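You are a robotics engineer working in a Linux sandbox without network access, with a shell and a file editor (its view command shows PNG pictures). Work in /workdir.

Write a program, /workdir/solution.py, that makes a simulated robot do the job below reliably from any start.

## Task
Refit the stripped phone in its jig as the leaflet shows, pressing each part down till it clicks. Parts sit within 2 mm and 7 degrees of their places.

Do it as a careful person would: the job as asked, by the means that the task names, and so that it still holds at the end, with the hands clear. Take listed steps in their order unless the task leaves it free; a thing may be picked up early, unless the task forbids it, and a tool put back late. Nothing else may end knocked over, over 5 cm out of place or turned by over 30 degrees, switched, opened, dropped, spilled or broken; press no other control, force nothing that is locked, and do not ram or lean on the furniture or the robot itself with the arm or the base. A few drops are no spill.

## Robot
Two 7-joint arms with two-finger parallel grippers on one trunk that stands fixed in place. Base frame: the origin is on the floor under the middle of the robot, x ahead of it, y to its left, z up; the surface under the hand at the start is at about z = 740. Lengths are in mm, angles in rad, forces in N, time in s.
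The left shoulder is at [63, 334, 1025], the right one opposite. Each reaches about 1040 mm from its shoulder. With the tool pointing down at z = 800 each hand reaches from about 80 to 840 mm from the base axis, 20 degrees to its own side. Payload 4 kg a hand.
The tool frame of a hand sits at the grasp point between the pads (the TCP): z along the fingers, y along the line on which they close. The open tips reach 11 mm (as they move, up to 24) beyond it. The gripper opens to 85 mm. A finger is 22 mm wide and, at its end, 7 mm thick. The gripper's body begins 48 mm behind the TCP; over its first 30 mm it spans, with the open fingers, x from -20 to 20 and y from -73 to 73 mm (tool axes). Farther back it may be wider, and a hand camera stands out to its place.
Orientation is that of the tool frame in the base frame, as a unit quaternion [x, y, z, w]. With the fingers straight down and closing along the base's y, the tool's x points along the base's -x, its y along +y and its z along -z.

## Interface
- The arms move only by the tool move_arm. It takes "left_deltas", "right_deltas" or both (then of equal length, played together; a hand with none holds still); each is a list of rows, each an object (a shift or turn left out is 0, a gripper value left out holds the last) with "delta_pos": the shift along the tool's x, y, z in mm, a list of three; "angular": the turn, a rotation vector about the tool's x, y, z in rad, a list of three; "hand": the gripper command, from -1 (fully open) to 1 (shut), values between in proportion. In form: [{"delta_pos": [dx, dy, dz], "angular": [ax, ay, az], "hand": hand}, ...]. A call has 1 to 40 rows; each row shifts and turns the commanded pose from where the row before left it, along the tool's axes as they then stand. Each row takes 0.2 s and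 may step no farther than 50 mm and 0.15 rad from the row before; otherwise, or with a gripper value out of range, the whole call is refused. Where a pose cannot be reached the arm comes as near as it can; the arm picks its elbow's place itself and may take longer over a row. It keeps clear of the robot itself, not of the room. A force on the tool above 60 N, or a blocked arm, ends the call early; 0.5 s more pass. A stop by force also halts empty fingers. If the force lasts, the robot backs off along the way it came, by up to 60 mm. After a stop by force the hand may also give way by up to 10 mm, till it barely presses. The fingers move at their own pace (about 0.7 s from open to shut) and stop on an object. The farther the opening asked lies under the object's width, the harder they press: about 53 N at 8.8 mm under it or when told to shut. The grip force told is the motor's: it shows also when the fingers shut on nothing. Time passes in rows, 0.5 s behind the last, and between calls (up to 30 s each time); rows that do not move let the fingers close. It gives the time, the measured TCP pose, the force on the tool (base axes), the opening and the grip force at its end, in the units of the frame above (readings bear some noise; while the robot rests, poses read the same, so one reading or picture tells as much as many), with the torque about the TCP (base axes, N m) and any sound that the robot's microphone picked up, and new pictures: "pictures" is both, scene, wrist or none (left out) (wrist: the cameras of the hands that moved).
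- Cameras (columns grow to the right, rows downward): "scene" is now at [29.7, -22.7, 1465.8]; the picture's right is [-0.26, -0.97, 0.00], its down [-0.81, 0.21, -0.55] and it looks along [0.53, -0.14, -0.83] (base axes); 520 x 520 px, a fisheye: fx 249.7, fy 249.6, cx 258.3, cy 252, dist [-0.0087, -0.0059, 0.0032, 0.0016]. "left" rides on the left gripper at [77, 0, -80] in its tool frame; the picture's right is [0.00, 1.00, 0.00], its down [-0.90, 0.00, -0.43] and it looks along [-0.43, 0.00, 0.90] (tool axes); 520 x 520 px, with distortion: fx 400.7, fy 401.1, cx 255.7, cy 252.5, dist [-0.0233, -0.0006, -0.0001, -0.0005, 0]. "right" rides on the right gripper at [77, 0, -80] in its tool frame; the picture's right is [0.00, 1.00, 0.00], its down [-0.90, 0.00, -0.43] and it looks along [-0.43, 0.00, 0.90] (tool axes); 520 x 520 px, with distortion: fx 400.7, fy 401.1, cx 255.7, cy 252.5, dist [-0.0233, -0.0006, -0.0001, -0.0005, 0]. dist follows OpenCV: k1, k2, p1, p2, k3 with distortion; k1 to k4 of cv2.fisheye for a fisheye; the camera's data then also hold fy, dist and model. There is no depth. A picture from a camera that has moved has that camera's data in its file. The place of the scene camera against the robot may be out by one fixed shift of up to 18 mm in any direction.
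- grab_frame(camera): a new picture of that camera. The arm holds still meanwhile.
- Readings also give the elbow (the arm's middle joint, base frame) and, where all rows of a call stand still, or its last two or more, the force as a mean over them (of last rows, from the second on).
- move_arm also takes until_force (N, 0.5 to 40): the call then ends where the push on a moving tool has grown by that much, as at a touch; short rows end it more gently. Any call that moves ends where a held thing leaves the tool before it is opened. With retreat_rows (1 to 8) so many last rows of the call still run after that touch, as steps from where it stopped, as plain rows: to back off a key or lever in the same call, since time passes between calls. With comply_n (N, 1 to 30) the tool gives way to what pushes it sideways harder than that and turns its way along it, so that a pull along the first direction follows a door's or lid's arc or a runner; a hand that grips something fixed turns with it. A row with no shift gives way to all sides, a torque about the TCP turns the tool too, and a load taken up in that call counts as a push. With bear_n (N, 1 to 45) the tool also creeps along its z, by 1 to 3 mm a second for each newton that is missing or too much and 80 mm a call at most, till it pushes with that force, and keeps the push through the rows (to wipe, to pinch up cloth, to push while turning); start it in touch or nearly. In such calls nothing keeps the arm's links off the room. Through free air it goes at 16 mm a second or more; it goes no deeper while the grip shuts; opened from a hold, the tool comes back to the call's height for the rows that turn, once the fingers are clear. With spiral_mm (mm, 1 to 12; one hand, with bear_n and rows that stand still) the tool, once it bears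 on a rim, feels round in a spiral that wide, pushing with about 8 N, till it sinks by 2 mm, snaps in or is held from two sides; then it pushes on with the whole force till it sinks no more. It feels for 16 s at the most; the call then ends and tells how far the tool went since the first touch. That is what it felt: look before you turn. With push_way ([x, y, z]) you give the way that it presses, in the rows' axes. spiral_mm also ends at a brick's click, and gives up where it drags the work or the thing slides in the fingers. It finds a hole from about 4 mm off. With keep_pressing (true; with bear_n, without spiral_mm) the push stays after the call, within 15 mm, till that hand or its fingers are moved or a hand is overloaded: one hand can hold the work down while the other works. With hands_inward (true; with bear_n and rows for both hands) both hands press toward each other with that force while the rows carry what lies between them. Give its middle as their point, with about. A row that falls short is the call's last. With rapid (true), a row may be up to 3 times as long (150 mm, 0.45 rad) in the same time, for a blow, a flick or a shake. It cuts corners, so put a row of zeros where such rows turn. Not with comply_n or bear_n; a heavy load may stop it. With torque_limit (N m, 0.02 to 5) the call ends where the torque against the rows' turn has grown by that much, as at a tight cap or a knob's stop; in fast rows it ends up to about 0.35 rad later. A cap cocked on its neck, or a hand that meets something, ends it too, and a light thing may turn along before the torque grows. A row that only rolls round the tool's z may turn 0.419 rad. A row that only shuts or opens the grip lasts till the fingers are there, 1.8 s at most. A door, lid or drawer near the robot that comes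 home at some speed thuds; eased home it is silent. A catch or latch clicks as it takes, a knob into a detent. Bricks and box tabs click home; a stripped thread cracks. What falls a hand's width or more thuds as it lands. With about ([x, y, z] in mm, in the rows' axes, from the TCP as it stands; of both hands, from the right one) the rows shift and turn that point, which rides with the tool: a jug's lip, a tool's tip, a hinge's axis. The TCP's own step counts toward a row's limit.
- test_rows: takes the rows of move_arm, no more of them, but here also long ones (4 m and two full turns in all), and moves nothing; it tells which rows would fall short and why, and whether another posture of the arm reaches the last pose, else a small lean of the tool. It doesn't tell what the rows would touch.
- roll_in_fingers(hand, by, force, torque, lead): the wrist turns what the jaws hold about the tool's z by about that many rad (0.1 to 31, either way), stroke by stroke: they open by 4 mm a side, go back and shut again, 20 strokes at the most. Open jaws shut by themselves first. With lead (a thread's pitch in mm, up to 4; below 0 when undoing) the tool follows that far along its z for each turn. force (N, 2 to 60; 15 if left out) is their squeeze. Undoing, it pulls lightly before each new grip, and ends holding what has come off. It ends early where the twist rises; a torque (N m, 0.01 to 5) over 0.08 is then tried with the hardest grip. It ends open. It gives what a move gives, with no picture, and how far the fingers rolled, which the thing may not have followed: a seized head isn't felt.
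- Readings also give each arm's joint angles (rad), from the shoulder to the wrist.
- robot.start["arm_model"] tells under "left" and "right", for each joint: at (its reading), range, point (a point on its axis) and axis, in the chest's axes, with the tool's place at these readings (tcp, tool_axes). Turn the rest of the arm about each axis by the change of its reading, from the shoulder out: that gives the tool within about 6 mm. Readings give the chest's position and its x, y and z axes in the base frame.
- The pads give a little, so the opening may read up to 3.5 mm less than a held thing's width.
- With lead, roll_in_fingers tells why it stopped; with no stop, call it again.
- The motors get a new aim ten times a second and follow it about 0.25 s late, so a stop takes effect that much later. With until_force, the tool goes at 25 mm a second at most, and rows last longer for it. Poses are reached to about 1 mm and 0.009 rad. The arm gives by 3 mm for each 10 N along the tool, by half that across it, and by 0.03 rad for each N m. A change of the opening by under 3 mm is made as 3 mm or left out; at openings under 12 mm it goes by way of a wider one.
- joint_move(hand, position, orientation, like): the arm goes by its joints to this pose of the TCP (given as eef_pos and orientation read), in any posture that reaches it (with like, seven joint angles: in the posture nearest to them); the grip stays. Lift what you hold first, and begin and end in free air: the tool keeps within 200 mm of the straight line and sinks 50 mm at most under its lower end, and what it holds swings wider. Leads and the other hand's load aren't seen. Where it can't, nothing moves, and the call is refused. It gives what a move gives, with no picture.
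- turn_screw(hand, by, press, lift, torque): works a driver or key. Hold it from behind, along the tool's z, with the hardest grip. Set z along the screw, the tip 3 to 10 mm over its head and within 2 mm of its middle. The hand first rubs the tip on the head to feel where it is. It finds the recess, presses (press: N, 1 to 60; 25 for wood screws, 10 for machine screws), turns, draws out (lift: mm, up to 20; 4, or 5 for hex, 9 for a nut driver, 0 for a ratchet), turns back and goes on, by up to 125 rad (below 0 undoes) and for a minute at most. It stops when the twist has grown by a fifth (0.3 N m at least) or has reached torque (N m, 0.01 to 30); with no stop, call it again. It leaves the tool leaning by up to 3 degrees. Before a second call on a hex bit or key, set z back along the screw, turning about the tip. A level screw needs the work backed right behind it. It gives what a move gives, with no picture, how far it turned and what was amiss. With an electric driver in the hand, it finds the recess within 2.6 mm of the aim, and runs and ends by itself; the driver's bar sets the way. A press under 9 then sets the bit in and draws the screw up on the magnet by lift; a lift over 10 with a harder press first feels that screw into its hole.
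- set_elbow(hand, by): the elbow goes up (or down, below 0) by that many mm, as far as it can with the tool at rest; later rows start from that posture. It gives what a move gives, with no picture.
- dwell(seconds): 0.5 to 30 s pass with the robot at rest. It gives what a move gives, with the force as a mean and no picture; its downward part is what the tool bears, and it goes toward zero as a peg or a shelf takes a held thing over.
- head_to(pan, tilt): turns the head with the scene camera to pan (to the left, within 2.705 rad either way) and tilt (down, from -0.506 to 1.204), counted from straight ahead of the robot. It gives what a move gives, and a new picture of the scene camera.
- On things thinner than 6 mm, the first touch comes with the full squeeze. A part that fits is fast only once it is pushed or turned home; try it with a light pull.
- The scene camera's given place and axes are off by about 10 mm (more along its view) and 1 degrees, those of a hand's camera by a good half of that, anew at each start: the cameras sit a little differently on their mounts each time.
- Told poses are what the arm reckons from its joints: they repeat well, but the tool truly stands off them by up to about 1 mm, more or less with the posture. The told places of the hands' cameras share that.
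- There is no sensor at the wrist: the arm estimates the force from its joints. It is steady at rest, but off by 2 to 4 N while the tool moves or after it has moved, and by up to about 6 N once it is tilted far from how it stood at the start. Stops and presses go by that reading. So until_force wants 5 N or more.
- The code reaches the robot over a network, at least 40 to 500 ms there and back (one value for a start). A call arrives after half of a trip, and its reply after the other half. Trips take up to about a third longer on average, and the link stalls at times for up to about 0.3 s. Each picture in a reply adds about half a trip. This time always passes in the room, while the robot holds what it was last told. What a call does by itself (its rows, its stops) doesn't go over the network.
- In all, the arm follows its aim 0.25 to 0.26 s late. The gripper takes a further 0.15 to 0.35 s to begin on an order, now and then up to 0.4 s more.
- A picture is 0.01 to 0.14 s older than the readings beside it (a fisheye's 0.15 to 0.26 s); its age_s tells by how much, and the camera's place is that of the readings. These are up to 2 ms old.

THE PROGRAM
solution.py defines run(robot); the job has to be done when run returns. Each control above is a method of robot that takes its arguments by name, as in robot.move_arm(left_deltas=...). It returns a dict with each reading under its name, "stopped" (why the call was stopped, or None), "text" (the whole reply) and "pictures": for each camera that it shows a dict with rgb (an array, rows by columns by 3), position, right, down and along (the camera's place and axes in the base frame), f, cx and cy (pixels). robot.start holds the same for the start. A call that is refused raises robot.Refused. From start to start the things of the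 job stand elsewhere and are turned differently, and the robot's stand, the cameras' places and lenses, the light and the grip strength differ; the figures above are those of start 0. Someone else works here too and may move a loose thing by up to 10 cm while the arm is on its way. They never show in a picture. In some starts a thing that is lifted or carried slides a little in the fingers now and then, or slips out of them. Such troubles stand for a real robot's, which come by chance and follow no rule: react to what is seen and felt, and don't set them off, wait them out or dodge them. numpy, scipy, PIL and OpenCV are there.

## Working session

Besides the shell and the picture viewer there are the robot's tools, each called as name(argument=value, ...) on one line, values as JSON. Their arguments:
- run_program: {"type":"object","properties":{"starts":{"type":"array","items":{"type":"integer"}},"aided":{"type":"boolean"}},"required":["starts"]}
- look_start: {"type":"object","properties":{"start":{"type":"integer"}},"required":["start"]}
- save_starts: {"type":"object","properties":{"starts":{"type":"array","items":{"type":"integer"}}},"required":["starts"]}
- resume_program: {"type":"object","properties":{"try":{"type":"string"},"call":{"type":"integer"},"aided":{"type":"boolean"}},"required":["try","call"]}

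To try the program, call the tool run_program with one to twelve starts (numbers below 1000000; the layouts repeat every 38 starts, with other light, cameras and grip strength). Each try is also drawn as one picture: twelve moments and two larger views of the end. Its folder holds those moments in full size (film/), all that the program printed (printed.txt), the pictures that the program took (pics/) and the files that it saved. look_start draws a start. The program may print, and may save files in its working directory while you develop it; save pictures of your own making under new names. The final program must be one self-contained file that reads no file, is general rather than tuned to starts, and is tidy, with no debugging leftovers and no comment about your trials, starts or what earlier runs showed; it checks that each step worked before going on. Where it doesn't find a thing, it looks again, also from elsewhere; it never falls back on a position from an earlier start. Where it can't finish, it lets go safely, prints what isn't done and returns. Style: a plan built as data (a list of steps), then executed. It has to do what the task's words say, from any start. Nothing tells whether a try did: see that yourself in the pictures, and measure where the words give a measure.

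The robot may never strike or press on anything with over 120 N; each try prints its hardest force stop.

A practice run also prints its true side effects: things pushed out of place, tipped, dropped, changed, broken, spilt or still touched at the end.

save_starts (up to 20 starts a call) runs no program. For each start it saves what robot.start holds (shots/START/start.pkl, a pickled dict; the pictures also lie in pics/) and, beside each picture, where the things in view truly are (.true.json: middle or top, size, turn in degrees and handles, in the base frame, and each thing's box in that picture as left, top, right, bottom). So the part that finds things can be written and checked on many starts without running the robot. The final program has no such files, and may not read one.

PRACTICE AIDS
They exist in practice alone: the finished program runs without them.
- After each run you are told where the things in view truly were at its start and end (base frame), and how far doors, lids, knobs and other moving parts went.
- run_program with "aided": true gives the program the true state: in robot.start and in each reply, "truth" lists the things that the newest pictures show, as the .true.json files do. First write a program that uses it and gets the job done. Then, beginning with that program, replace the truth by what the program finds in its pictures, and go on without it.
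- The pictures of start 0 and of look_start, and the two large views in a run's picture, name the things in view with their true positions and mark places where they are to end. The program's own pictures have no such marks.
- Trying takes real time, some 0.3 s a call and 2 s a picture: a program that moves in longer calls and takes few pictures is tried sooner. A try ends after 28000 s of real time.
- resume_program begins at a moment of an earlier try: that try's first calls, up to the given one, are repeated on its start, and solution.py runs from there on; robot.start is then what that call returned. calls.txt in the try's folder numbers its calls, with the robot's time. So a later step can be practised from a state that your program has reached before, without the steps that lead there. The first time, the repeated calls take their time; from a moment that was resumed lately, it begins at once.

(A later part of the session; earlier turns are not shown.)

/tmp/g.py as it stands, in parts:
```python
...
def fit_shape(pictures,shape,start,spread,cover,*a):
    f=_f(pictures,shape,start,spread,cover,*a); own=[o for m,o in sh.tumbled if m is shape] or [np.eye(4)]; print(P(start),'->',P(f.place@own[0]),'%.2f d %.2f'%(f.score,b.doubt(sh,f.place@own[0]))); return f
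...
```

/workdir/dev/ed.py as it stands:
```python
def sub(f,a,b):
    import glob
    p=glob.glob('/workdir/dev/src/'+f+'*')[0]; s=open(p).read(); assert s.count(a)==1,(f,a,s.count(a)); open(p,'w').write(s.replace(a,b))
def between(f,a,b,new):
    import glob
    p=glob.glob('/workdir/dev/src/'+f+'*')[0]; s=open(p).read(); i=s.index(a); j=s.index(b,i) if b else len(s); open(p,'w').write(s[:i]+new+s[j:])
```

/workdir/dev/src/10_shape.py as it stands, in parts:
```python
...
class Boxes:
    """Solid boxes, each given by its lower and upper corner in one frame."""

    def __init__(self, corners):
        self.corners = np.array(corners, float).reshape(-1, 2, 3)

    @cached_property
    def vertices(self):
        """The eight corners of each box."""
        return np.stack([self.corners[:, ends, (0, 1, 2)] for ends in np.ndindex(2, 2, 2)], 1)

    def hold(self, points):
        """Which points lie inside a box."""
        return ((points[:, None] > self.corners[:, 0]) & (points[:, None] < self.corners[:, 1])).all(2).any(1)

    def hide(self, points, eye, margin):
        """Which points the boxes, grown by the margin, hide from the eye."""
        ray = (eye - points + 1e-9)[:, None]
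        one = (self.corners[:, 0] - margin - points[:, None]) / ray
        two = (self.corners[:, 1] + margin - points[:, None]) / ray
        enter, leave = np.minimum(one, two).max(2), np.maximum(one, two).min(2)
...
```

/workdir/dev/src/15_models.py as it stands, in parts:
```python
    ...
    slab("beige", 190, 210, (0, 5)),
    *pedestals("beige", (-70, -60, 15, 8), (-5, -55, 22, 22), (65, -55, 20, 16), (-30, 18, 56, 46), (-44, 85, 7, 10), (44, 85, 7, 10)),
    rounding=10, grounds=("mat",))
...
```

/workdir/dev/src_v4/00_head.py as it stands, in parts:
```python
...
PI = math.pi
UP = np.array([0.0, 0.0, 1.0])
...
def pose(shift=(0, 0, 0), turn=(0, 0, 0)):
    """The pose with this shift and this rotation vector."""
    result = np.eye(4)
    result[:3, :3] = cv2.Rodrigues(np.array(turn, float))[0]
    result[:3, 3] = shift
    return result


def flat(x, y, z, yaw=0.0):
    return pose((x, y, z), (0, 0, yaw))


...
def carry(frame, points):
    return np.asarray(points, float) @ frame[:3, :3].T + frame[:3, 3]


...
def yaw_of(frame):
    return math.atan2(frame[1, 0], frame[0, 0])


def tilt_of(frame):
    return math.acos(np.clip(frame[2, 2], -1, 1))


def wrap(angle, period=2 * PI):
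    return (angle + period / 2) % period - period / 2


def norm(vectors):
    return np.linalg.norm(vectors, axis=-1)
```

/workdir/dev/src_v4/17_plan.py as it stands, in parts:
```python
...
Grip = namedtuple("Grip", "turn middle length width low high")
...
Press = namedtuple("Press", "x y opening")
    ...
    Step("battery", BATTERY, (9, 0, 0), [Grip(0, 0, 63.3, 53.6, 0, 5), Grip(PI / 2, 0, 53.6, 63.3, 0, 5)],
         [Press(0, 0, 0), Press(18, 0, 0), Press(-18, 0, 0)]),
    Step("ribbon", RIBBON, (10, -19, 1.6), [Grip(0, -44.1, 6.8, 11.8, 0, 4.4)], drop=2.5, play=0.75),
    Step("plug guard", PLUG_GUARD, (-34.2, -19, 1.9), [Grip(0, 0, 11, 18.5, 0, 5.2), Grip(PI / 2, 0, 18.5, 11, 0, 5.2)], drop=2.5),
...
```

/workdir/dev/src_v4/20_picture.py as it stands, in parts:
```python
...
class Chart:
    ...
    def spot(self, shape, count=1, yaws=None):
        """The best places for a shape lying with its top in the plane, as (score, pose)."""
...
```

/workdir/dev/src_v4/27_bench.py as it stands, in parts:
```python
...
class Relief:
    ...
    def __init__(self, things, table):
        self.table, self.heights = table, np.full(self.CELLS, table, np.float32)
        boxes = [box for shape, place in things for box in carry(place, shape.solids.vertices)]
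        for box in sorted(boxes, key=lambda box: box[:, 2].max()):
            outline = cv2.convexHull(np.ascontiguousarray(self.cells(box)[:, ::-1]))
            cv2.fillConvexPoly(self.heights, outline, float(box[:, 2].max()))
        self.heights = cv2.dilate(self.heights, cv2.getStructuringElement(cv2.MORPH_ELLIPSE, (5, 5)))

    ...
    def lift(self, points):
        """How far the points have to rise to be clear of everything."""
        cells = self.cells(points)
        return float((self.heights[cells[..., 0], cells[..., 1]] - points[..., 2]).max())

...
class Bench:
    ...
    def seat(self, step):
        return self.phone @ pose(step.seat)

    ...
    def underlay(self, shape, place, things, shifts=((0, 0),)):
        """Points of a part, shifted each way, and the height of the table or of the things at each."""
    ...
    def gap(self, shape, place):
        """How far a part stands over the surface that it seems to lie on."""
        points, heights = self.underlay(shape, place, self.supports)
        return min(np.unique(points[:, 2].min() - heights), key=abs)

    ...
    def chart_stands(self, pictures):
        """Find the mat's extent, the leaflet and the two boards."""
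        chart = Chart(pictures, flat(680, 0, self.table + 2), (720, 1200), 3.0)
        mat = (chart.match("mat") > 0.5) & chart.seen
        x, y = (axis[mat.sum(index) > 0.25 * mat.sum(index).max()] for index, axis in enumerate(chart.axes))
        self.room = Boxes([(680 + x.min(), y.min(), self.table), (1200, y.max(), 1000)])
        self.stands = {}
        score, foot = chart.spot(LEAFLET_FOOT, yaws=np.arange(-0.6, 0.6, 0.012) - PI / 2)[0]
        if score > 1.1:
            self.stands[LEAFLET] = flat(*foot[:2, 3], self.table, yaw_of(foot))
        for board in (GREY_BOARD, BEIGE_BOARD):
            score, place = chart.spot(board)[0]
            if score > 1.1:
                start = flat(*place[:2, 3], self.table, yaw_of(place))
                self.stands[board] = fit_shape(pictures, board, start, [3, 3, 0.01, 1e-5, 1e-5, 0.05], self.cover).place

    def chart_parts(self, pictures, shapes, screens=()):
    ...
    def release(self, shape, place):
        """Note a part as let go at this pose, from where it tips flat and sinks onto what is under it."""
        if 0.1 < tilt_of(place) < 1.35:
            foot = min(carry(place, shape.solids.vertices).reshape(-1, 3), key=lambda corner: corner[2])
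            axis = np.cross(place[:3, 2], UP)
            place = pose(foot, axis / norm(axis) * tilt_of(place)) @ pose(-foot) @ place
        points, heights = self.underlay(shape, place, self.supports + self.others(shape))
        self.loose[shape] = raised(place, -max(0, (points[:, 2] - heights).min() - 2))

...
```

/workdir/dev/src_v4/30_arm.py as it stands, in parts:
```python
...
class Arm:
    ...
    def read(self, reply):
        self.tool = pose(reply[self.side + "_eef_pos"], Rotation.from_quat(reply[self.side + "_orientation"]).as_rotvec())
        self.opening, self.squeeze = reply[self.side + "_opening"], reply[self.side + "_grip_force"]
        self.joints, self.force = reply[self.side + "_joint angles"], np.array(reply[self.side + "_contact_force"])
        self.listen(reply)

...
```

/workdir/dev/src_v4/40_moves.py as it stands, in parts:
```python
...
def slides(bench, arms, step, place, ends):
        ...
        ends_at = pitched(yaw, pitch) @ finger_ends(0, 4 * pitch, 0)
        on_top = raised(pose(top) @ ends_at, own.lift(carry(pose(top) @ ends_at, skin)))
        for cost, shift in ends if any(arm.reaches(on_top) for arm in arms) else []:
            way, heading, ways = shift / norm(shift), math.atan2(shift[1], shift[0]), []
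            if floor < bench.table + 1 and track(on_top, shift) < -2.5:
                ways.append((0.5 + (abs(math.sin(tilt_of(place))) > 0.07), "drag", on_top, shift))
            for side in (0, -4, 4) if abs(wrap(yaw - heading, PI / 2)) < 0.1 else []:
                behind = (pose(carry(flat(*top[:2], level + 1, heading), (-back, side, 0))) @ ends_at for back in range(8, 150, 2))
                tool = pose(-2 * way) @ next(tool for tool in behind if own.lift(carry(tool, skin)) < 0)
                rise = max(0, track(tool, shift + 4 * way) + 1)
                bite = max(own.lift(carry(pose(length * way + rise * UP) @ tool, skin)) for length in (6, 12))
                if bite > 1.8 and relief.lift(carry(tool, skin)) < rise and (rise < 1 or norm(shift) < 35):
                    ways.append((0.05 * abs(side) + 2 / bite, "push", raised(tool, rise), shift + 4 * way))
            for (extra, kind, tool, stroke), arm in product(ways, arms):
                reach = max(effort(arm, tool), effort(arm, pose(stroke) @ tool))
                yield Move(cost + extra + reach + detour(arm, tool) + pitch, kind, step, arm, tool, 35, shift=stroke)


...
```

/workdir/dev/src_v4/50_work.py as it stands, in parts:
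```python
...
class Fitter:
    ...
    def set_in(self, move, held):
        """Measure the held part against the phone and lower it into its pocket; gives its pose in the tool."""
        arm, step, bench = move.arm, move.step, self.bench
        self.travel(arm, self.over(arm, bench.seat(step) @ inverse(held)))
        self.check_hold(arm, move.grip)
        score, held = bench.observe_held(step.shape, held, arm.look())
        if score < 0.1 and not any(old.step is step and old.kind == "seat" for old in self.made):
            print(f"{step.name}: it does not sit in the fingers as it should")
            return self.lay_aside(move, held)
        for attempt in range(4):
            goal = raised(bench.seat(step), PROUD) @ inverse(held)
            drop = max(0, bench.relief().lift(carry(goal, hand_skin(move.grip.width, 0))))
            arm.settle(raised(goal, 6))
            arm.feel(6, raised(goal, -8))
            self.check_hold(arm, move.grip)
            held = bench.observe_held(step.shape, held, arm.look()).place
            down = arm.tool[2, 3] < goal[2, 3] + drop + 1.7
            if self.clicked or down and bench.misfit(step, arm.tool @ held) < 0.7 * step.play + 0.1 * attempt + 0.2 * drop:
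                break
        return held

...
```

```bash
cd /workdir; grep -B8 -A4 "passed its limit" runs/035_start210/printed.txt | sed 's/  */ /g' | cut -c1-150; python3 - <<'E'
exec(open('dev/ed.py').read())
sub('27','''                start = flat(*place[:2, 3], self.table, yaw_of(place))
                self.stands[board] = fit_shape(pictures, board, start, [3, 3, 0.01, 1e-5, 1e-5, 0.05], self.cover).place
''','''                starts = [flat(*place[:2, 3], self.table, yaw_of(place) + turn) for turn in (0, PI)]
                finds = [fit_shape(pictures, board, start, [3, 3, 0.01, 1e-5, 1e-5, 0.05], self.cover) for start in starts]
                self.stands[board] = max(finds, key=lambda find: find.score + chart.spot(board, 1, [yaw_of(find.place)])[0][0]).place
''')
sub('27','''        boxes = [box for shape, place in things for box in carry(place, shape.solids.vertices)]
''','''        boxes = [box for shape, place in things
                 for box in carry(place, (shape.solids.diced if abs(place[2, 2]) < 0.998 else shape.solids).vertices)]
''')
sub('10','''    def hold(self, points):''','''    @cached_property
    def diced(self):
        """The same solid in boxes of at most 5 mm."""
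        cuts = [[pairwise(np.linspace(a, b, 2 + int((b - a) / 5))) for a, b in box.T] for box in self.corners]
        return Boxes([np.transpose(spans) for axes in cuts for spans in product(*axes)])

    def hold(self, points):''')
sub('27','''        points, heights = self.underlay(shape, place, self.supports)
        return min(''','''        points, heights = self.underlay(shape, place, self.supports + [(step.shape, self.seat(step)) for step in self.fitted])
        return min(''')
sub('27','''        if 0.1 < tilt_of(place) < 1.35:
            foot = min(carry(place, shape.solids.vertices).reshape(-1, 3), key=lambda corner: corner[2])
            axis = np.cross(place[:3, 2], UP)
            place = pose(foot, axis / norm(axis) * tilt_of(place)) @ pose(-foot) @ place
''','''        tip = wrap(tilt_of(place), PI)
        if 0.1 < abs(tip) < 1.35:
            foot = min(carry(place, shape.solids.vertices).reshape(-1, 3), key=lambda corner: corner[2])
            axis = np.cross(place[:3, 2], UP)
            place = pose(foot, axis / norm(axis) * tip) @ pose(-foot) @ place
''')
sub('40','''                tool = pose(-2 * way) @ next(tool for tool in behind if own.lift(carry(tool, skin)) < 0)
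''','''                tool = pose(-2 * way) @ next((tool for tool in behind if own.lift(carry(tool, skin)) < 0), on_top)
''')
sub('50','''< 0.7 * step.play + 0.1 * attempt + 0.2 * drop:''','''< step.play - 0.22 + 0.1 * attempt + 0.2 * drop:''')
sub('17','''[Press(0, 0, 0), Press(18, 0, 0), Press(-18, 0, 0)]),''','''[Press(0, 0, 0), Press(18, 0, 0), Press(-18, 0, 0)], play=1.8),''')
sub('17','''Grip(0, -44.1, 6.8, 11.8, 0, 4.4)''','''Grip(0, -44.1, 6.8, 11.8, -0.5, 4.4)''')
sub('15','''(-44, 85, 7, 10), (44, 85, 7, 10)''','''(-44, 85, 7, 8.5), (44, 85, 7, 8.5)''')
E
sed -n 1,73p dev/src/00_head.py
```

```text
"""Refit the stripped phone in its jig, part by part, in the leaflet's order.

Every thing is known by a small model made of coloured blocks.  The hand cameras
are calibrated on the phone and on the fingers, a survey finds the parts, and each
one is measured from close by, picked, measured again in the fingers against its
pocket, set in and pressed till it clicks.  Parts that lie askew, upside down or
too far out are first laid flat on a free spot of the mat.
Lengths are in mm, angles in rad, forces in N; poses are 4 x 4 matrices.
"""
import math
from collections import namedtuple
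from functools import cached_property, lru_cache
from itertools import product

import cv2
import numpy as np
from scipy.spatial.transform import Rotation

PI = math.pi
UP = np.array([0.0, 0.0, 1.0])


# ---------------------------------------------------------------- poses

def pose(shift=(0, 0, 0), turn=(0, 0, 0)):
    """The pose with this shift and this rotation vector."""
    result = np.eye(4)
    result[:3, :3] = cv2.Rodrigues(np.array(turn, float))[0]
    result[:3, 3] = shift
    return result


def flat(x, y, z, yaw=0.0):
    return pose((x, y, z), (0, 0, yaw))


def nudge(values):
    """A small change of pose, given as three shifts and three turns."""
    return pose(values[:3], values[3:6])


def inverse(frame):
    return np.linalg.inv(frame)


def carry(frame, points):
    return np.asarray(points, float) @ frame[:3, :3].T + frame[:3, 3]


def raised(frame, height):
    return pose(height * UP) @ frame


def turn_of(frame):
    return Rotation.from_matrix(frame[:3, :3]).as_rotvec()


def yaw_of(frame):
    return math.atan2(frame[1, 0], frame[0, 0])


def tilt_of(frame):
    return math.acos(np.clip(frame[2, 2], -1, 1))


def wrap(angle, period=2 * PI):
    return (angle + period / 2) % period - period / 2


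def norm(vectors):
    return np.linalg.norm(vectors, axis=-1)
```

```bash
cd /workdir; wc -l dev/src/*; cat dev/src/00_head.py dev/src/10_shape.py dev/src/15_models.py dev/src/17_plan.py
```

```text
   73 dev/src/00_head.py
  170 dev/src/10_shape.py
  139 dev/src/15_models.py
   35 dev/src/17_plan.py
  216 dev/src/20_picture.py
  119 dev/src/25_finding.py
  237 dev/src/27_bench.py
  141 dev/src/30_arm.py
  232 dev/src/40_moves.py
  402 dev/src/50_work.py
 1764 total
"""Refit the stripped phone in its jig, part by part, in the leaflet's order.

Every thing is known by a small model made of coloured blocks.  The hand cameras
are calibrated on the phone and on the fingers, a survey finds the parts, and each
one is measured from close by, picked, measured again in the fingers against its
pocket, set in and pressed till it clicks.  Parts that lie askew, upside down or
too far out are first laid flat on a free spot of the mat.
Lengths are in mm, angles in rad, forces in N; poses are 4 x 4 matrices.
"""
import math
from collections import namedtuple
from functools import cached_property, lru_cache
from itertools import product

import cv2
import numpy as np
from scipy.spatial.transform import Rotation

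PI = math.pi
UP = np.array([0.0, 0.0, 1.0])


# ---------------------------------------------------------------- poses

def pose(shift=(0, 0, 0), turn=(0, 0, 0)):
    """The pose with this shift and this rotation vector."""
    result = np.eye(4)
    result[:3, :3] = cv2.Rodrigues(np.array(turn, float))[0]
    result[:3, 3] = shift
    return result


def flat(x, y, z, yaw=0.0):
    return pose((x, y, z), (0, 0, yaw))


def nudge(values):
    """A small change of pose, given as three shifts and three turns."""
    return pose(values[:3], values[3:6])


def inverse(frame):
    return np.linalg.inv(frame)


def carry(frame, points):
    return np.asarray(points, float) @ frame[:3, :3].T + frame[:3, 3]


def raised(frame, height):
    return pose(height * UP) @ frame


def turn_of(frame):
    return Rotation.from_matrix(frame[:3, :3]).as_rotvec()


def yaw_of(frame):
    return math.atan2(frame[1, 0], frame[0, 0])


def tilt_of(frame):
    return math.acos(np.clip(frame[2, 2], -1, 1))


def wrap(angle, period=2 * PI):
    return (angle + period / 2) % period - period / 2


def norm(vectors):
    return np.linalg.norm(vectors, axis=-1)


# ---------------------------------------------------------------- shapes

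Piece = namedtuple("Piece", "colour outline low high solid")
GROUNDS = ("mat", "grey", "beige")     # the colours that parts lie on


def prism(colour, outline, z):
    """A solid over this range of heights; with a single height, a mark painted on a face."""
    low, high = z if isinstance(z, tuple) else (z, z)
    return Piece(colour, np.array(outline, float), low, high, high > low)


def block(colour, x, y, z):
    return prism(colour, [(x[0], y[0]), (x[1], y[0]), (x[1], y[1]), (x[0], y[1])], z)


def disc(colour, x, y, radius, z):
    angles = np.arange(16) * PI / 8
    return prism(colour, np.c_[np.cos(angles), np.sin(angles)] * radius * 1.02 + (x, y), z)


def span(middle, size):
    return middle - size / 2, middle + size / 2


class Boxes:
    """Solid boxes, each given by its lower and upper corner in one frame."""

    def __init__(self, corners):
        self.corners = np.array(corners, float).reshape(-1, 2, 3)

    @cached_property
    def vertices(self):
        """The eight corners of each box."""
        return np.stack([self.corners[:, ends, (0, 1, 2)] for ends in np.ndindex(2, 2, 2)], 1)

    @cached_property
    def diced(self):
        """The same solid in boxes of at most 5 mm."""
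        cuts = [[pairwise(np.linspace(a, b, 2 + int((b - a) / 5))) for a, b in box.T] for box in self.corners]
        return Boxes([np.transpose(spans) for axes in cuts for spans in product(*axes)])

    def hold(self, points):
        """Which points lie inside a box."""
        return ((points[:, None] > self.corners[:, 0]) & (points[:, None] < self.corners[:, 1])).all(2).any(1)

    def hide(self, points, eye, margin):
        """Which points the boxes, grown by the margin, hide from the eye."""
        ray = (eye - points + 1e-9)[:, None]
        one = (self.corners[:, 0] - margin - points[:, None]) / ray
        two = (self.corners[:, 1] + margin - points[:, None]) / ray
        enter, leave = np.minimum(one, two).max(2), np.maximum(one, two).min(2)
        return ((enter < leave) & (leave > 0) & (enter < 1)).any(1)

    def skin(self, step):
        """Points spread over the faces of the boxes."""
        points = []
        for low, high in self.corners:
            axes = [np.linspace(a, b, 2 + int((b - a) / step)) for a, b in zip(low, high)]
            grid = np.stack(np.meshgrid(*axes), -1).reshape(-1, 3)
            points.append(grid[(np.isclose(grid, low) | np.isclose(grid, high)).any(1)])
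        return np.concatenate(points)


class Shape:
    """A thing made of pieces, with its origin under its middle; later pieces cover earlier ones."""

    def __init__(self, *pieces, rounding=0.0, symmetry=1, grounds=GROUNDS):
        self.pieces, self.rounding, self.symmetry, self.grounds = pieces, rounding, symmetry, grounds
        self.colours = sorted({piece.colour for piece in pieces})
        self.solids = Boxes([[(*p.outline.min(0), p.low), (*p.outline.max(0), p.high)] for p in pieces if p.solid])
        corners = np.concatenate([p.outline for p in pieces])
        self.low, self.high = corners.min(0), corners.max(0)
        self.size = self.high - self.low
        self.height = max(p.high for p in pieces)
        index, height = self.top(self.low + self.size * np.mgrid[0.025:1:0.05, 0.025:1:0.05].reshape(2, -1).T)
        self.face = height[index >= 0].mean()

    def top(self, places):
        """The uppermost piece at each place (-1: none) and its height."""
        index, height = np.full(len(places), -1), np.full(len(places), -1e3)
        for number, piece in enumerate(self.pieces):
            side = np.roll(piece.outline, -1, 0) - piece.outline
            away = places[:, None] - piece.outline
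            inside = (side[:, 0] * away[..., 1] >= side[:, 1] * away[..., 0]).all(1) & (piece.high >= height - 0.01)
            index[inside], height[inside] = number, piece.high
        return index, height

    @cached_property
    def paint(self):
        """Points on the top, their colours, and how far they lie from the nearest edge."""
        places = self.low + self.size * np.mgrid[0.02:1:0.04, 0.02:1:0.04].reshape(2, -1).T
        index, height = self.top(places)
        room = norm(places[:, None] - self.edges[0][:, :2]).min(1)
        clear = (index >= 0) & (room > 0.5)
        return np.c_[places, height][clear], np.array([self.pieces[number].colour for number in index[clear]]), room[clear]

    @cached_property
    def tumbled(self):
        """The thing upside down and on its broad sides: each as a shape, with the thing's own pose in that shape's frame."""
        solid = [piece for piece in self.pieces if piece.solid]
        turns = [(PI, 0, 0)] + [np.roll((side * PI / 2, 0, 0), axis) * (1, 1, 0) for axis in (0, 1) for side in (-1, 1)
                                if self.size[1 - axis] < 4 * self.height and (side > 0 or self.symmetry == 1)]
        result = []
        for turn in turns:
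            corners = np.sort(carry(pose(turn=turn), self.solids.corners), 1)
            shift = -np.r_[(corners[:, 0, :2].min(0) + corners[:, 1, :2].max(0)) / 2, corners[:, 0, 2].min()]
            pieces = [block(piece.colour, *map(tuple, box.T)) for piece, box in zip(solid, corners + shift)]
            if turn[0] == PI:
                pieces = [piece._replace(outline=own.outline[::-1] * (1, -1) + shift[:2]) for piece, own in zip(pieces, solid)]
            result.append((Shape(*sorted(pieces, key=lambda piece: piece.high), rounding=self.rounding), pose(shift, turn)))
        return result

    @cached_property
    def edges(self):
        """Points on the edges, their directions, their weights and the step of colour across them."""
        step = max(0.8, self.size.sum() / 110)
        rows = []
        for number, piece in enumerate(self.pieces):
            for start, end in zip(piece.outline, np.roll(piece.outline, -1, 0)):
                length = norm(end - start)
                along = (end - start) / length
                out = np.array([along[1], -along[0]])
                spare = min(max(0.7, self.rounding), length / 2) if len(piece.outline) == 4 else length / 2
                places = start + along * np.linspace(spare, length - spare, 1 + int((length - 2 * spare) / step))[:, None]
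                inner, outer = self.top(places - 0.2 * out), self.top(places + 0.2 * out)
                for place, own, other, level in zip(places, inner[0], outer[0], outer[1]):
                    beside = self.pieces[other].colour if other >= 0 and abs(level - piece.high) < 0.9 else None
                    if own != number or beside == piece.colour or not (beside or piece.solid) or level > piece.high:
                        continue
                    change = np.subtract(COLOURS[piece.colour][0], COLOURS[beside][0]) if beside else np.zeros(3)
                    rows.append([*place, piece.high, *along, 0, 1.0, *change / max(norm(change), 1e-9)])
                    if piece.high - piece.low > 1.5 and level <= piece.low + 0.1:
                        rows.append([*place, piece.low, *along, 0, 0.25, 0, 0, 0])
        rows = np.array(rows)
        return rows[:, :3], rows[:, 3:6], rows[:, 6], rows[:, 7:]

    @lru_cache(maxsize=None)
    def pattern(self, cell):
        """The look from above as weights on a chart's layers: one for each colour, two for edges."""
        rim = max(2.5, 1.5 * cell)
        half = int((norm(np.maximum(-self.low, self.high)) + 2 * rim) / cell)
        fine = (np.arange(3 * (2 * half + 1)) - 3 * half - 1) * cell / 3
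        index = self.top(np.stack(np.meshgrid(fine, fine), -1).reshape(-1, 2))[0].reshape(len(fine), -1)
        away = cv2.distanceTransform((index < 0).astype(np.uint8), cv2.DIST_L2, 3) * cell / 3
        layers = []
        for colour in self.colours:
            own = np.isin(index, [n for n, piece in enumerate(self.pieces) if piece.colour == colour])
            near = cv2.distanceTransform((~own).astype(np.uint8), cv2.DIST_L2, 3) * cell / 3
            ring = (away > 0.5 * rim) & (near < 1.8 * rim)
            layers.append((own / max(own.sum(), 1) ** 0.5, ring))
        inside, outside = sum(own.sum() for own, _ in layers), sum(ring.sum() for _, ring in layers)
        layers = [cv2.resize(own / inside - 0.6 * ring / outside, (2 * half + 1,) * 2, interpolation=cv2.INTER_AREA) * 9
                  for own, ring in layers]
        points, along, weight, _ = (values[self.edges[2] == 1] for values in self.edges)
        columns, rows = np.round(points[:, :2] / cell + half).astype(int).T
        for part in (along[:, 1] ** 2 - along[:, 0] ** 2, -2 * along[:, 0] * along[:, 1]):
            layers.append(np.zeros_like(layers[0]))
            np.add.at(layers[-1], (rows, columns), part / len(points))
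        return np.dstack(layers).astype(np.float32)

    def turned_pattern(self, cell, yaw):
        layers = self.pattern(cell)
        half = len(layers) // 2
        spin = cv2.getRotationMatrix2D((half, half), -math.degrees(yaw), 1)
        layers = np.dstack([cv2.warpAffine(layer, spin, layer.shape) for layer in np.moveaxis(layers, 2, 0)])
        layers[..., -2:] = layers[..., -2:] @ flat(0, 0, 0, 2 * yaw)[:2, :2].T
        return layers


# ---------------------------------------------------------------- the hand

CAMERA_MOUNT = np.array([[0, -0.9025, -0.4308, 77], [1, 0, 0, 0], [0, -0.4308, 0.9025, -80], [0, 0, 0, 1]])


def tip_depth(opening):
    """How far the finger tips reach beyond the TCP: they swing on links 57.5 mm long."""
    return math.sqrt(57.5 ** 2 - (opening / 2 - 5.5) ** 2) - 33.0


@lru_cache(maxsize=None)
def gripper(opening):
    """The fingers and their links, in the tool's frame."""
    half, tip = opening / 2, tip_depth(opening)
    one = [[(-11, half, tip - 37.5), (11, half + 7, tip)],
           [(-8, half + 7, tip - 37.5), (8, half + 13, tip - 4)],
           [(-19, half - 2, tip - 60), (19, half + 31, tip - 34)]]
    return Boxes(one + [[(low[0], -high[1], low[2]), (high[0], -low[1], high[2])] for low, high in one])


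@lru_cache(maxsize=None)
def hand_skin(opening, play):
    """Points on the hand's outside, with the fingers anywhere between this opening and a wider one."""
    narrow, wide = gripper(opening).corners, gripper(opening + play).corners
    swept = np.stack([np.minimum(narrow, wide)[:, 0], np.maximum(narrow, wide)[:, 1]], 1)
    pads = Boxes(swept[[0, 1, 3, 4]]).skin(2.5)
    body = Boxes([*swept[[2, 5]], [(-20, -68, -80), (20, 68, -48)], [(-52, -45, -120), (45, 45, -48)],
                  [(40, -22, -115), (97, 22, -70)], [(-48, -48, -260), (85, 48, -120)]])
    return np.r_[pads[pads[:, 2] > tip_depth(opening) - 11], body.skin(16)]


class Fingers:
    """The outline of the finger pads against the table, as the hand's camera sees it."""
    solids = Boxes([])

    def __init__(self, opening):
        half, tip = opening / 2, tip_depth(opening)
        rows = []
        for side in (-1, 1):
            rows += [(-10.6, side * half, z, 0, 0, side) for z in np.arange(tip - 26, tip - 5)]
            rows += [(x, side * half, tip, side, 0, 0) for x in np.arange(-6, 7)]
            rows += [(10.2, side * (half + y), tip - 1.3, 0, 1, 0) for y in np.arange(1.5, 5.6, 0.4)]
        rows = np.array(rows, float)
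        self.edges = rows[:, :3], rows[:, 3:], np.ones(len(rows)), np.full((len(rows), 3), 0.58)


# ---------------------------------------------------------------- the things

# Each colour as it looks in full light, with the ranges of its brightness and of its saturation.
COLOURS = {
    "mat": ((100, 135, 115), (85, 145), (0.16, 0.23)), "grey": ((150, 150, 153), (105, 170), (0, 0.02)),
    "beige": ((186, 173, 130), (110, 190), (0.17, 0.28)), "paper": ((195, 198, 178), (150, 225), (0.05, 0.1)),
    "floor": ((115, 115, 118), (90, 170), (0, 0.02)), "tape": ((182, 182, 166), (150, 240), (0.04, 0.1)),
    "copper": ((175, 110, 65), (80, 170), (0.3, 0.6)), "pink": ((195, 140, 150), (120, 200), (0.15, 0.27)),
    "gold": ((200, 182, 105), (100, 230), (0.18, 0.6)), "red": ((165, 76, 68), (60, 150), (0.3, 1.0)),
    "black": ((56, 57, 59), (15, 85), (0, 0.05)), "silver": ((195, 195, 194), (115, 300), (0, 0.03)),
    "teal": ((55, 127, 127), (70, 170), (0.25, 0.6)), "purple": ((118, 85, 166), (85, 170), (0.22, 0.45)),
    "green": ((48, 103, 62), (45, 160), (0.3, 0.7)), "blue": ((58, 85, 135), (55, 210), (0.25, 0.8)),
    "yellow": ((200, 162, 58), (85, 235), (0.45, 1.05)), "orange": ((215, 122, 52), (90, 190), (0.42, 1.05)),
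}


def contacts(x, y):
    return [block("gold", span(x + side * 1.38, 1.85), span(y, 3.2), 0) for side in (-1, 1)]


def border(colour, x, y, width, z):
    """Four marks that run round a rectangle's middle, x and y from it, and leave out its corners."""
    return ([block(colour, (-71, 71), span(side * (y + width / 2), width), z) for side in (-1, 1)]
            + [block(colour, span(side * (x + width / 2), width), (-30, 30), z) for side in (-1, 1)])


PHONE = Shape(
    block("floor", (-75, 75), (-34, 34), 0), *border("red", 80.5, 39.5, 6, -0.5),
    *border("silver", 76.8, 35.8, 1.2, 2.2), *border("black", 78, 37, 1.5, 2.2),
    block("tape", (-18, 36), (10.4, 19.6), 0), block("tape", (-18, 36), (-19.6, -10.4), 0),
    block("copper", (-60.8, -38.6), (-29, -1), 0), block("pink", (-57.3, -48.1), (-16.7, -7.5), 0),
    *contacts(-60, 22), *contacts(-43, 22), *contacts(-70.5, -13), *contacts(60, 21.5), *contacts(60, 3), *contacts(60, -19),
    rounding=1.5, grounds=("mat",))


def slab(colour, length, width, z):
    return block(colour, span(0, length), span(0, width), z)


def socket(x, y):
    """The black walls round a plug's place on a board."""
    return ([block("black", span(x + side * 4.2, 0.7), span(y, 14), (1, 2.3)) for side in (-1, 1)]
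            + [block("black", span(x, 7.7), span(y + side * 6.65, 0.7), (1, 2.3)) for side in (-1, 1)]
            + [block("gold", span(x, 1.8), span(y, 9.6), 1.3)])


def pedestals(colour, *spots):
    return [block(colour, span(x, length), span(y, width), (5, 12)) for x, y, length, width in spots]


GREY_BOARD = Shape(
    slab("grey", 180, 170, (0, 5)),
    *pedestals("grey", (-60.3, 55, 7, 15), (0, 55, 10, 10), (60, 55, 12, 12), (-45, -5, 26, 14), (50, -25, 30, 30), (-45, -60, 9, 19)),
    rounding=10, grounds=("mat",))
BEIGE_BOARD = Shape(
    slab("beige", 190, 210, (0, 5)),
    *pedestals("beige", (-70, -60, 15, 8), (-5, -55, 22, 22), (65, -55, 20, 16), (-30, 18, 56, 46), (-44, 85, 7, 8.5), (44, 85, 7, 8.5)),
    rounding=10, grounds=("mat",))

JIG = Shape(
    slab("black", 234, 24, (-20, -15.5)), slab("black", 190, 99, (-20, -4)), slab("red", 174, 92, (-4, 0)),
    *[block("silver", span(side * 107, 9), (-4.5, 4.5), (-16, -13)) for side in (-1, 1)],
    *[block("silver", (-78, 78), span(side * 36.2, 1.6), (0, 2.2)) for side in (-1, 1)],
    *[block("silver", span(side * 77.2, 1.6), (-37, 37), (0, 2.2)) for side in (-1, 1)],
    *[block("gold", span(x, 4), span(22, 4), (0, 9)) for x in (-72.4, -32)])
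LEAFLET_FOOT = Shape(block("paper", (-210, 210), (0, 12), (0, 1)), grounds=("mat",))
LEAFLET = Shape(*[block("paper", (-213, 213), (0.51 * z - 5, 200), (z, z + 6)) for z in range(0, 270, 6)])

SMALL_CAMERA = Shape(slab("teal", 11.7, 11.7, (0, 4.8)), disc("black", 0, 0, 4.35, 5.3), symmetry=4)
LARGE_CAMERA = Shape(slab("silver", 14.5, 14.5, (0, 5.6)), disc("black", 0, 0, 5.35, 6.3), symmetry=4)
BUZZER = Shape(slab("silver", 17.8, 8.8, (0, 4.8)), slab("purple", 12.3, 6.8, 4.9), symmetry=2)
EARPIECE = Shape(slab("red", 6.9, 17.8, (0, 4.8)), slab("black", 3.6, 12.8, 5), rounding=1.2, symmetry=2)
MAIN_BOARD = Shape(
    slab("green", 35.8, 35.8, (0, 1)), block("silver", (-17.1, -0.3), (-17.25, 17.25), (1, 4.3)),
    block("black", (4.6, 12.4), (10, 17), (1, 2.4)), *socket(11.3, -4))
CLAMP = Shape(
    *[block("yellow", (-16.85, 16.85), span(side * 8.3, 0.8), (0, 5.2)) for side in (-1, 1)],
    *[block("yellow", (-16.85, 16.85), span(side * 6.9, 2), (4.4, 5.2)) for side in (-1, 1)],
    *[block("yellow", span(side * 15.42, 2.86), (-5.9, 5.9), (4.4, 5.2)) for side in (-1, 1)],
    *[disc("yellow", side * 20.25, 0, 3.4, (4.4, 5.2)) for side in (-1, 1)], symmetry=2)
SPEAKER = Shape(slab("black", 23.8, 19.8, (0, 5.4)), slab("silver", 16.2, 12.1, 5.7), rounding=1.2, symmetry=2)
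CHARGING_BOARD = Shape(
    slab("blue", 26, 26, (0, 1)), block("black", (1.8, 12.7), (8.6, 12.7), (1, 4.2)),
    block("black", (1.8, 12.7), (-12.7, -4.7), (1, 4.2)), block("silver", (4.1, 12.6), (-1.3, 6.9), (1, 4.3)), *socket(-5.8, 0))
BATTERY = Shape(
    slab("black", 63.3, 53.6, (0, 5)), block("yellow", (-31.4, -21.2), (-26.1, 26.1), 5),
    block("silver", (6.1, 28.8), (-23, -14), 5))
RIBBON = Shape(
    slab("orange", 81.4, 11.1, (4, 4.5)), *[block("black", span(side * 44.1, 6.8), (-5.9, 5.9), (0, 4.3)) for side in (-1, 1)],
    *[block("silver", span(side * 44.1, 6.1), (-5.45, 5.45), 4.5) for side in (-1, 1)], symmetry=2)
PLUG_GUARD = Shape(
    *[block("silver", (-5.5, 5.5), span(side * 8.85, 0.8), (0, 4.6)) for side in (-1, 1)], slab("silver", 11, 18.5, (4.6, 5.2)),
    *[disc("black", 0, y, 0.8, 5.2) for y in (-5, 0, 5)], symmetry=2)
# ---------------------------------------------------------------- the plan

# Two opposite faces to hold a part by: turned about its z from closing along its y, they lie 'width' apart,
# are 'length' long about 'middle' and span the heights 'low' to 'high'.
Grip = namedtuple("Grip", "turn middle length width low high")
# Where to press, in the part's frame, and how far the fingers stand apart for it.
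Press = namedtuple("Press", "x y opening")
# The seat is where the part's foot ends, in the phone's frame; 'drop' is from how high it may be let go there,
# and 'play' is how far off it may lie for a press to take it home.
Step = namedtuple("Step", "name shape seat grips presses drop play", defaults=[[Press(0, 0, 0)], 1.2, 1.5])

PLAN = [
    Step("small camera", SMALL_CAMERA, (-43, 22, 0), [Grip(0, 0, 11.8, 11.8, 0, 4.8)]),
    Step("large camera", LARGE_CAMERA, (-60, 22, 0), [Grip(0, 0, 14.5, 14.5, 0, 5.6)]),
    Step("buzzer", BUZZER, (60, 3, 0), [Grip(0, 0, 17.8, 8.8, 0, 4.8), Grip(PI / 2, 0, 8.8, 17.8, 0, 4.8)]),
    Step("earpiece", EARPIECE, (-70.5, -13, 0), [Grip(0, 0, 6.9, 17.8, 0, 4.8), Grip(PI / 2, 0, 17.8, 6.9, 0, 4.8)]),
    Step("main board", MAIN_BOARD, (-45.5, -15, 0), [Grip(0, -8.7, 16.8, 34.5, 0.3, 4.3)], [Press(-3.5, 0, 0)]),
    Step("camera clamp", CLAMP, (-52.2, 22, 2.3), [Grip(0, 0, 33.7, 17.4, 0, 5.2), Grip(PI / 2, 0, 4.5, 47.2, 0, 5.2)],
         [Press(0, 0, 8)]),
    Step("speaker", SPEAKER, (60, 21.5, 0), [Grip(PI / 2, 0, 19.8, 23.8, 0, 5.4), Grip(0, 0, 23.8, 19.8, 0, 5.4)]),
    Step("charging board", CHARGING_BOARD, (60, -19, 0), [Grip(0, 7.2, 10.9, 25.4, 0.4, 4.2)], [Press(4, 0, 0)], drop=3.8),
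    Step("battery", BATTERY, (9, 0, 0), [Grip(0, 0, 63.3, 53.6, 0, 5), Grip(PI / 2, 0, 53.6, 63.3, 0, 5)],
         [Press(0, 0, 0), Press(18, 0, 0), Press(-18, 0, 0)], play=1.8),
    Step("ribbon", RIBBON, (10, -19, 1.6), [Grip(0, -44.1, 6.8, 11.8, -0.5, 4.4)], drop=2.5, play=0.75),
    Step("plug guard", PLUG_GUARD, (-34.2, -19, 1.9), [Grip(0, 0, 11, 18.5, 0, 5.2), Grip(PI / 2, 0, 18.5, 11, 0, 5.2)], drop=2.5),
]
# Parts that are easy to tell, or may lie over others, are looked for first.
SEARCH_ORDER = [RIBBON, BATTERY, MAIN_BOARD, CLAMP, SPEAKER, CHARGING_BOARD, LARGE_CAMERA, SMALL_CAMERA, EARPIECE,
                BUZZER, PLUG_GUARD]

PROUD = 1.1       # how far a part that is set in stands above its seat till it is pressed
CLEAR = 14.0      # the height over the phone's floor at which the hand and its load travel
STAGE = np.array([510.0, 0.0])     # parts are laid down as near to this place as may be: both arms reach it well
PRESS_FORCES = (18, 24, 30, 35, 40, 44, 44)
MOST_MOVES, MOST_SEARCHES = 30, 4     # for one part
```

```bash
cd /workdir; ls dev; ls runs | tail -30
```

```text
 12 parallel starts need <=250MB RSS each (machine 4GB; run 027 OOM). /tmp/mon.txt = background memory monitor
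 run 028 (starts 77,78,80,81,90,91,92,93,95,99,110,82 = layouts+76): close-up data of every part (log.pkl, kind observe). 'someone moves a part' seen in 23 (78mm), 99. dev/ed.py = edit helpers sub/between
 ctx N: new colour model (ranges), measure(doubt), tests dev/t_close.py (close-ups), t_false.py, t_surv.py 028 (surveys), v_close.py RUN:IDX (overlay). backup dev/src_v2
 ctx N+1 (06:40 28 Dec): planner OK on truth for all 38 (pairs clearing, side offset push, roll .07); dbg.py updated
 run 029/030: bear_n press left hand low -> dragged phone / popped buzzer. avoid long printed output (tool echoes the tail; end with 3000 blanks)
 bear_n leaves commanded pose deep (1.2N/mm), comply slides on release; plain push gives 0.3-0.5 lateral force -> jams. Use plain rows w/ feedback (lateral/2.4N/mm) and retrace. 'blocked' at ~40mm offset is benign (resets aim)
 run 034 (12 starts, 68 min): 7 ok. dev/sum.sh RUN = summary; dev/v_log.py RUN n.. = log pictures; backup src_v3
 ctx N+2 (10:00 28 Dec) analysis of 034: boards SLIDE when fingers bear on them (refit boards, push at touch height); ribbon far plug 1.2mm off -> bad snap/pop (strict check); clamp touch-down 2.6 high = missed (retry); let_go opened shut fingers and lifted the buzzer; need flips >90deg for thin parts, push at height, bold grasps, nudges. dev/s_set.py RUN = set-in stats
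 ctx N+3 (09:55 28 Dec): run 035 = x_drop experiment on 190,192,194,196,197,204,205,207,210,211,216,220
base.py
build.sh
c1.py
c2.py
c3.py
c4.py
c8.npy
cal.py
cals.pkl
cams.pkl
cands.pkl
dbg.py
e1.py
e2.py
e3.py
e4.py
e5.py
e6.py
e7.py
e7a.py
e8.py
ed.py
found.pkl
g1.py
g2.py
g3.py
kin.py
lay.py
lib.py
mont.py
parts.py
ph8.pkl
ph8pose.npy
pl.sh
refine.py
refine2.py
rl.py
s1.py
s_set.py
sec.py
sl.py
src
src_old
src_v1
src_v2
src_v3
src_v4
sum.sh
sv.py
t_cal.py
t_close.py
t_false.py
t_find.py
t_obs.py
t_parts.py
t_plan.py
t_rest.py
t_set.py
t_surv.py
t_truth.py
t_ver.py
tmp.py
truepose.py
trues.pkl
v1.py
v2.py
v3.py
v_close.py
v_held.py
v_log.py
v_map.py
ver.pkl
x_data.py
x_drop.py
x_kin.py
x_slide.py
029_start137
030_start127
031_start118
032_start118
033_start118
034_start152
034_start153
034_start155
034_start157
034_start158
034_start165
034_start168
034_start169
034_start173
034_start175
034_start178
034_start186
035_start190
035_start192
035_start194
035_start196
035_start197
035_start204
035_start205
035_start207
035_start210
035_start211
035_start216
035_start220
900_set
```

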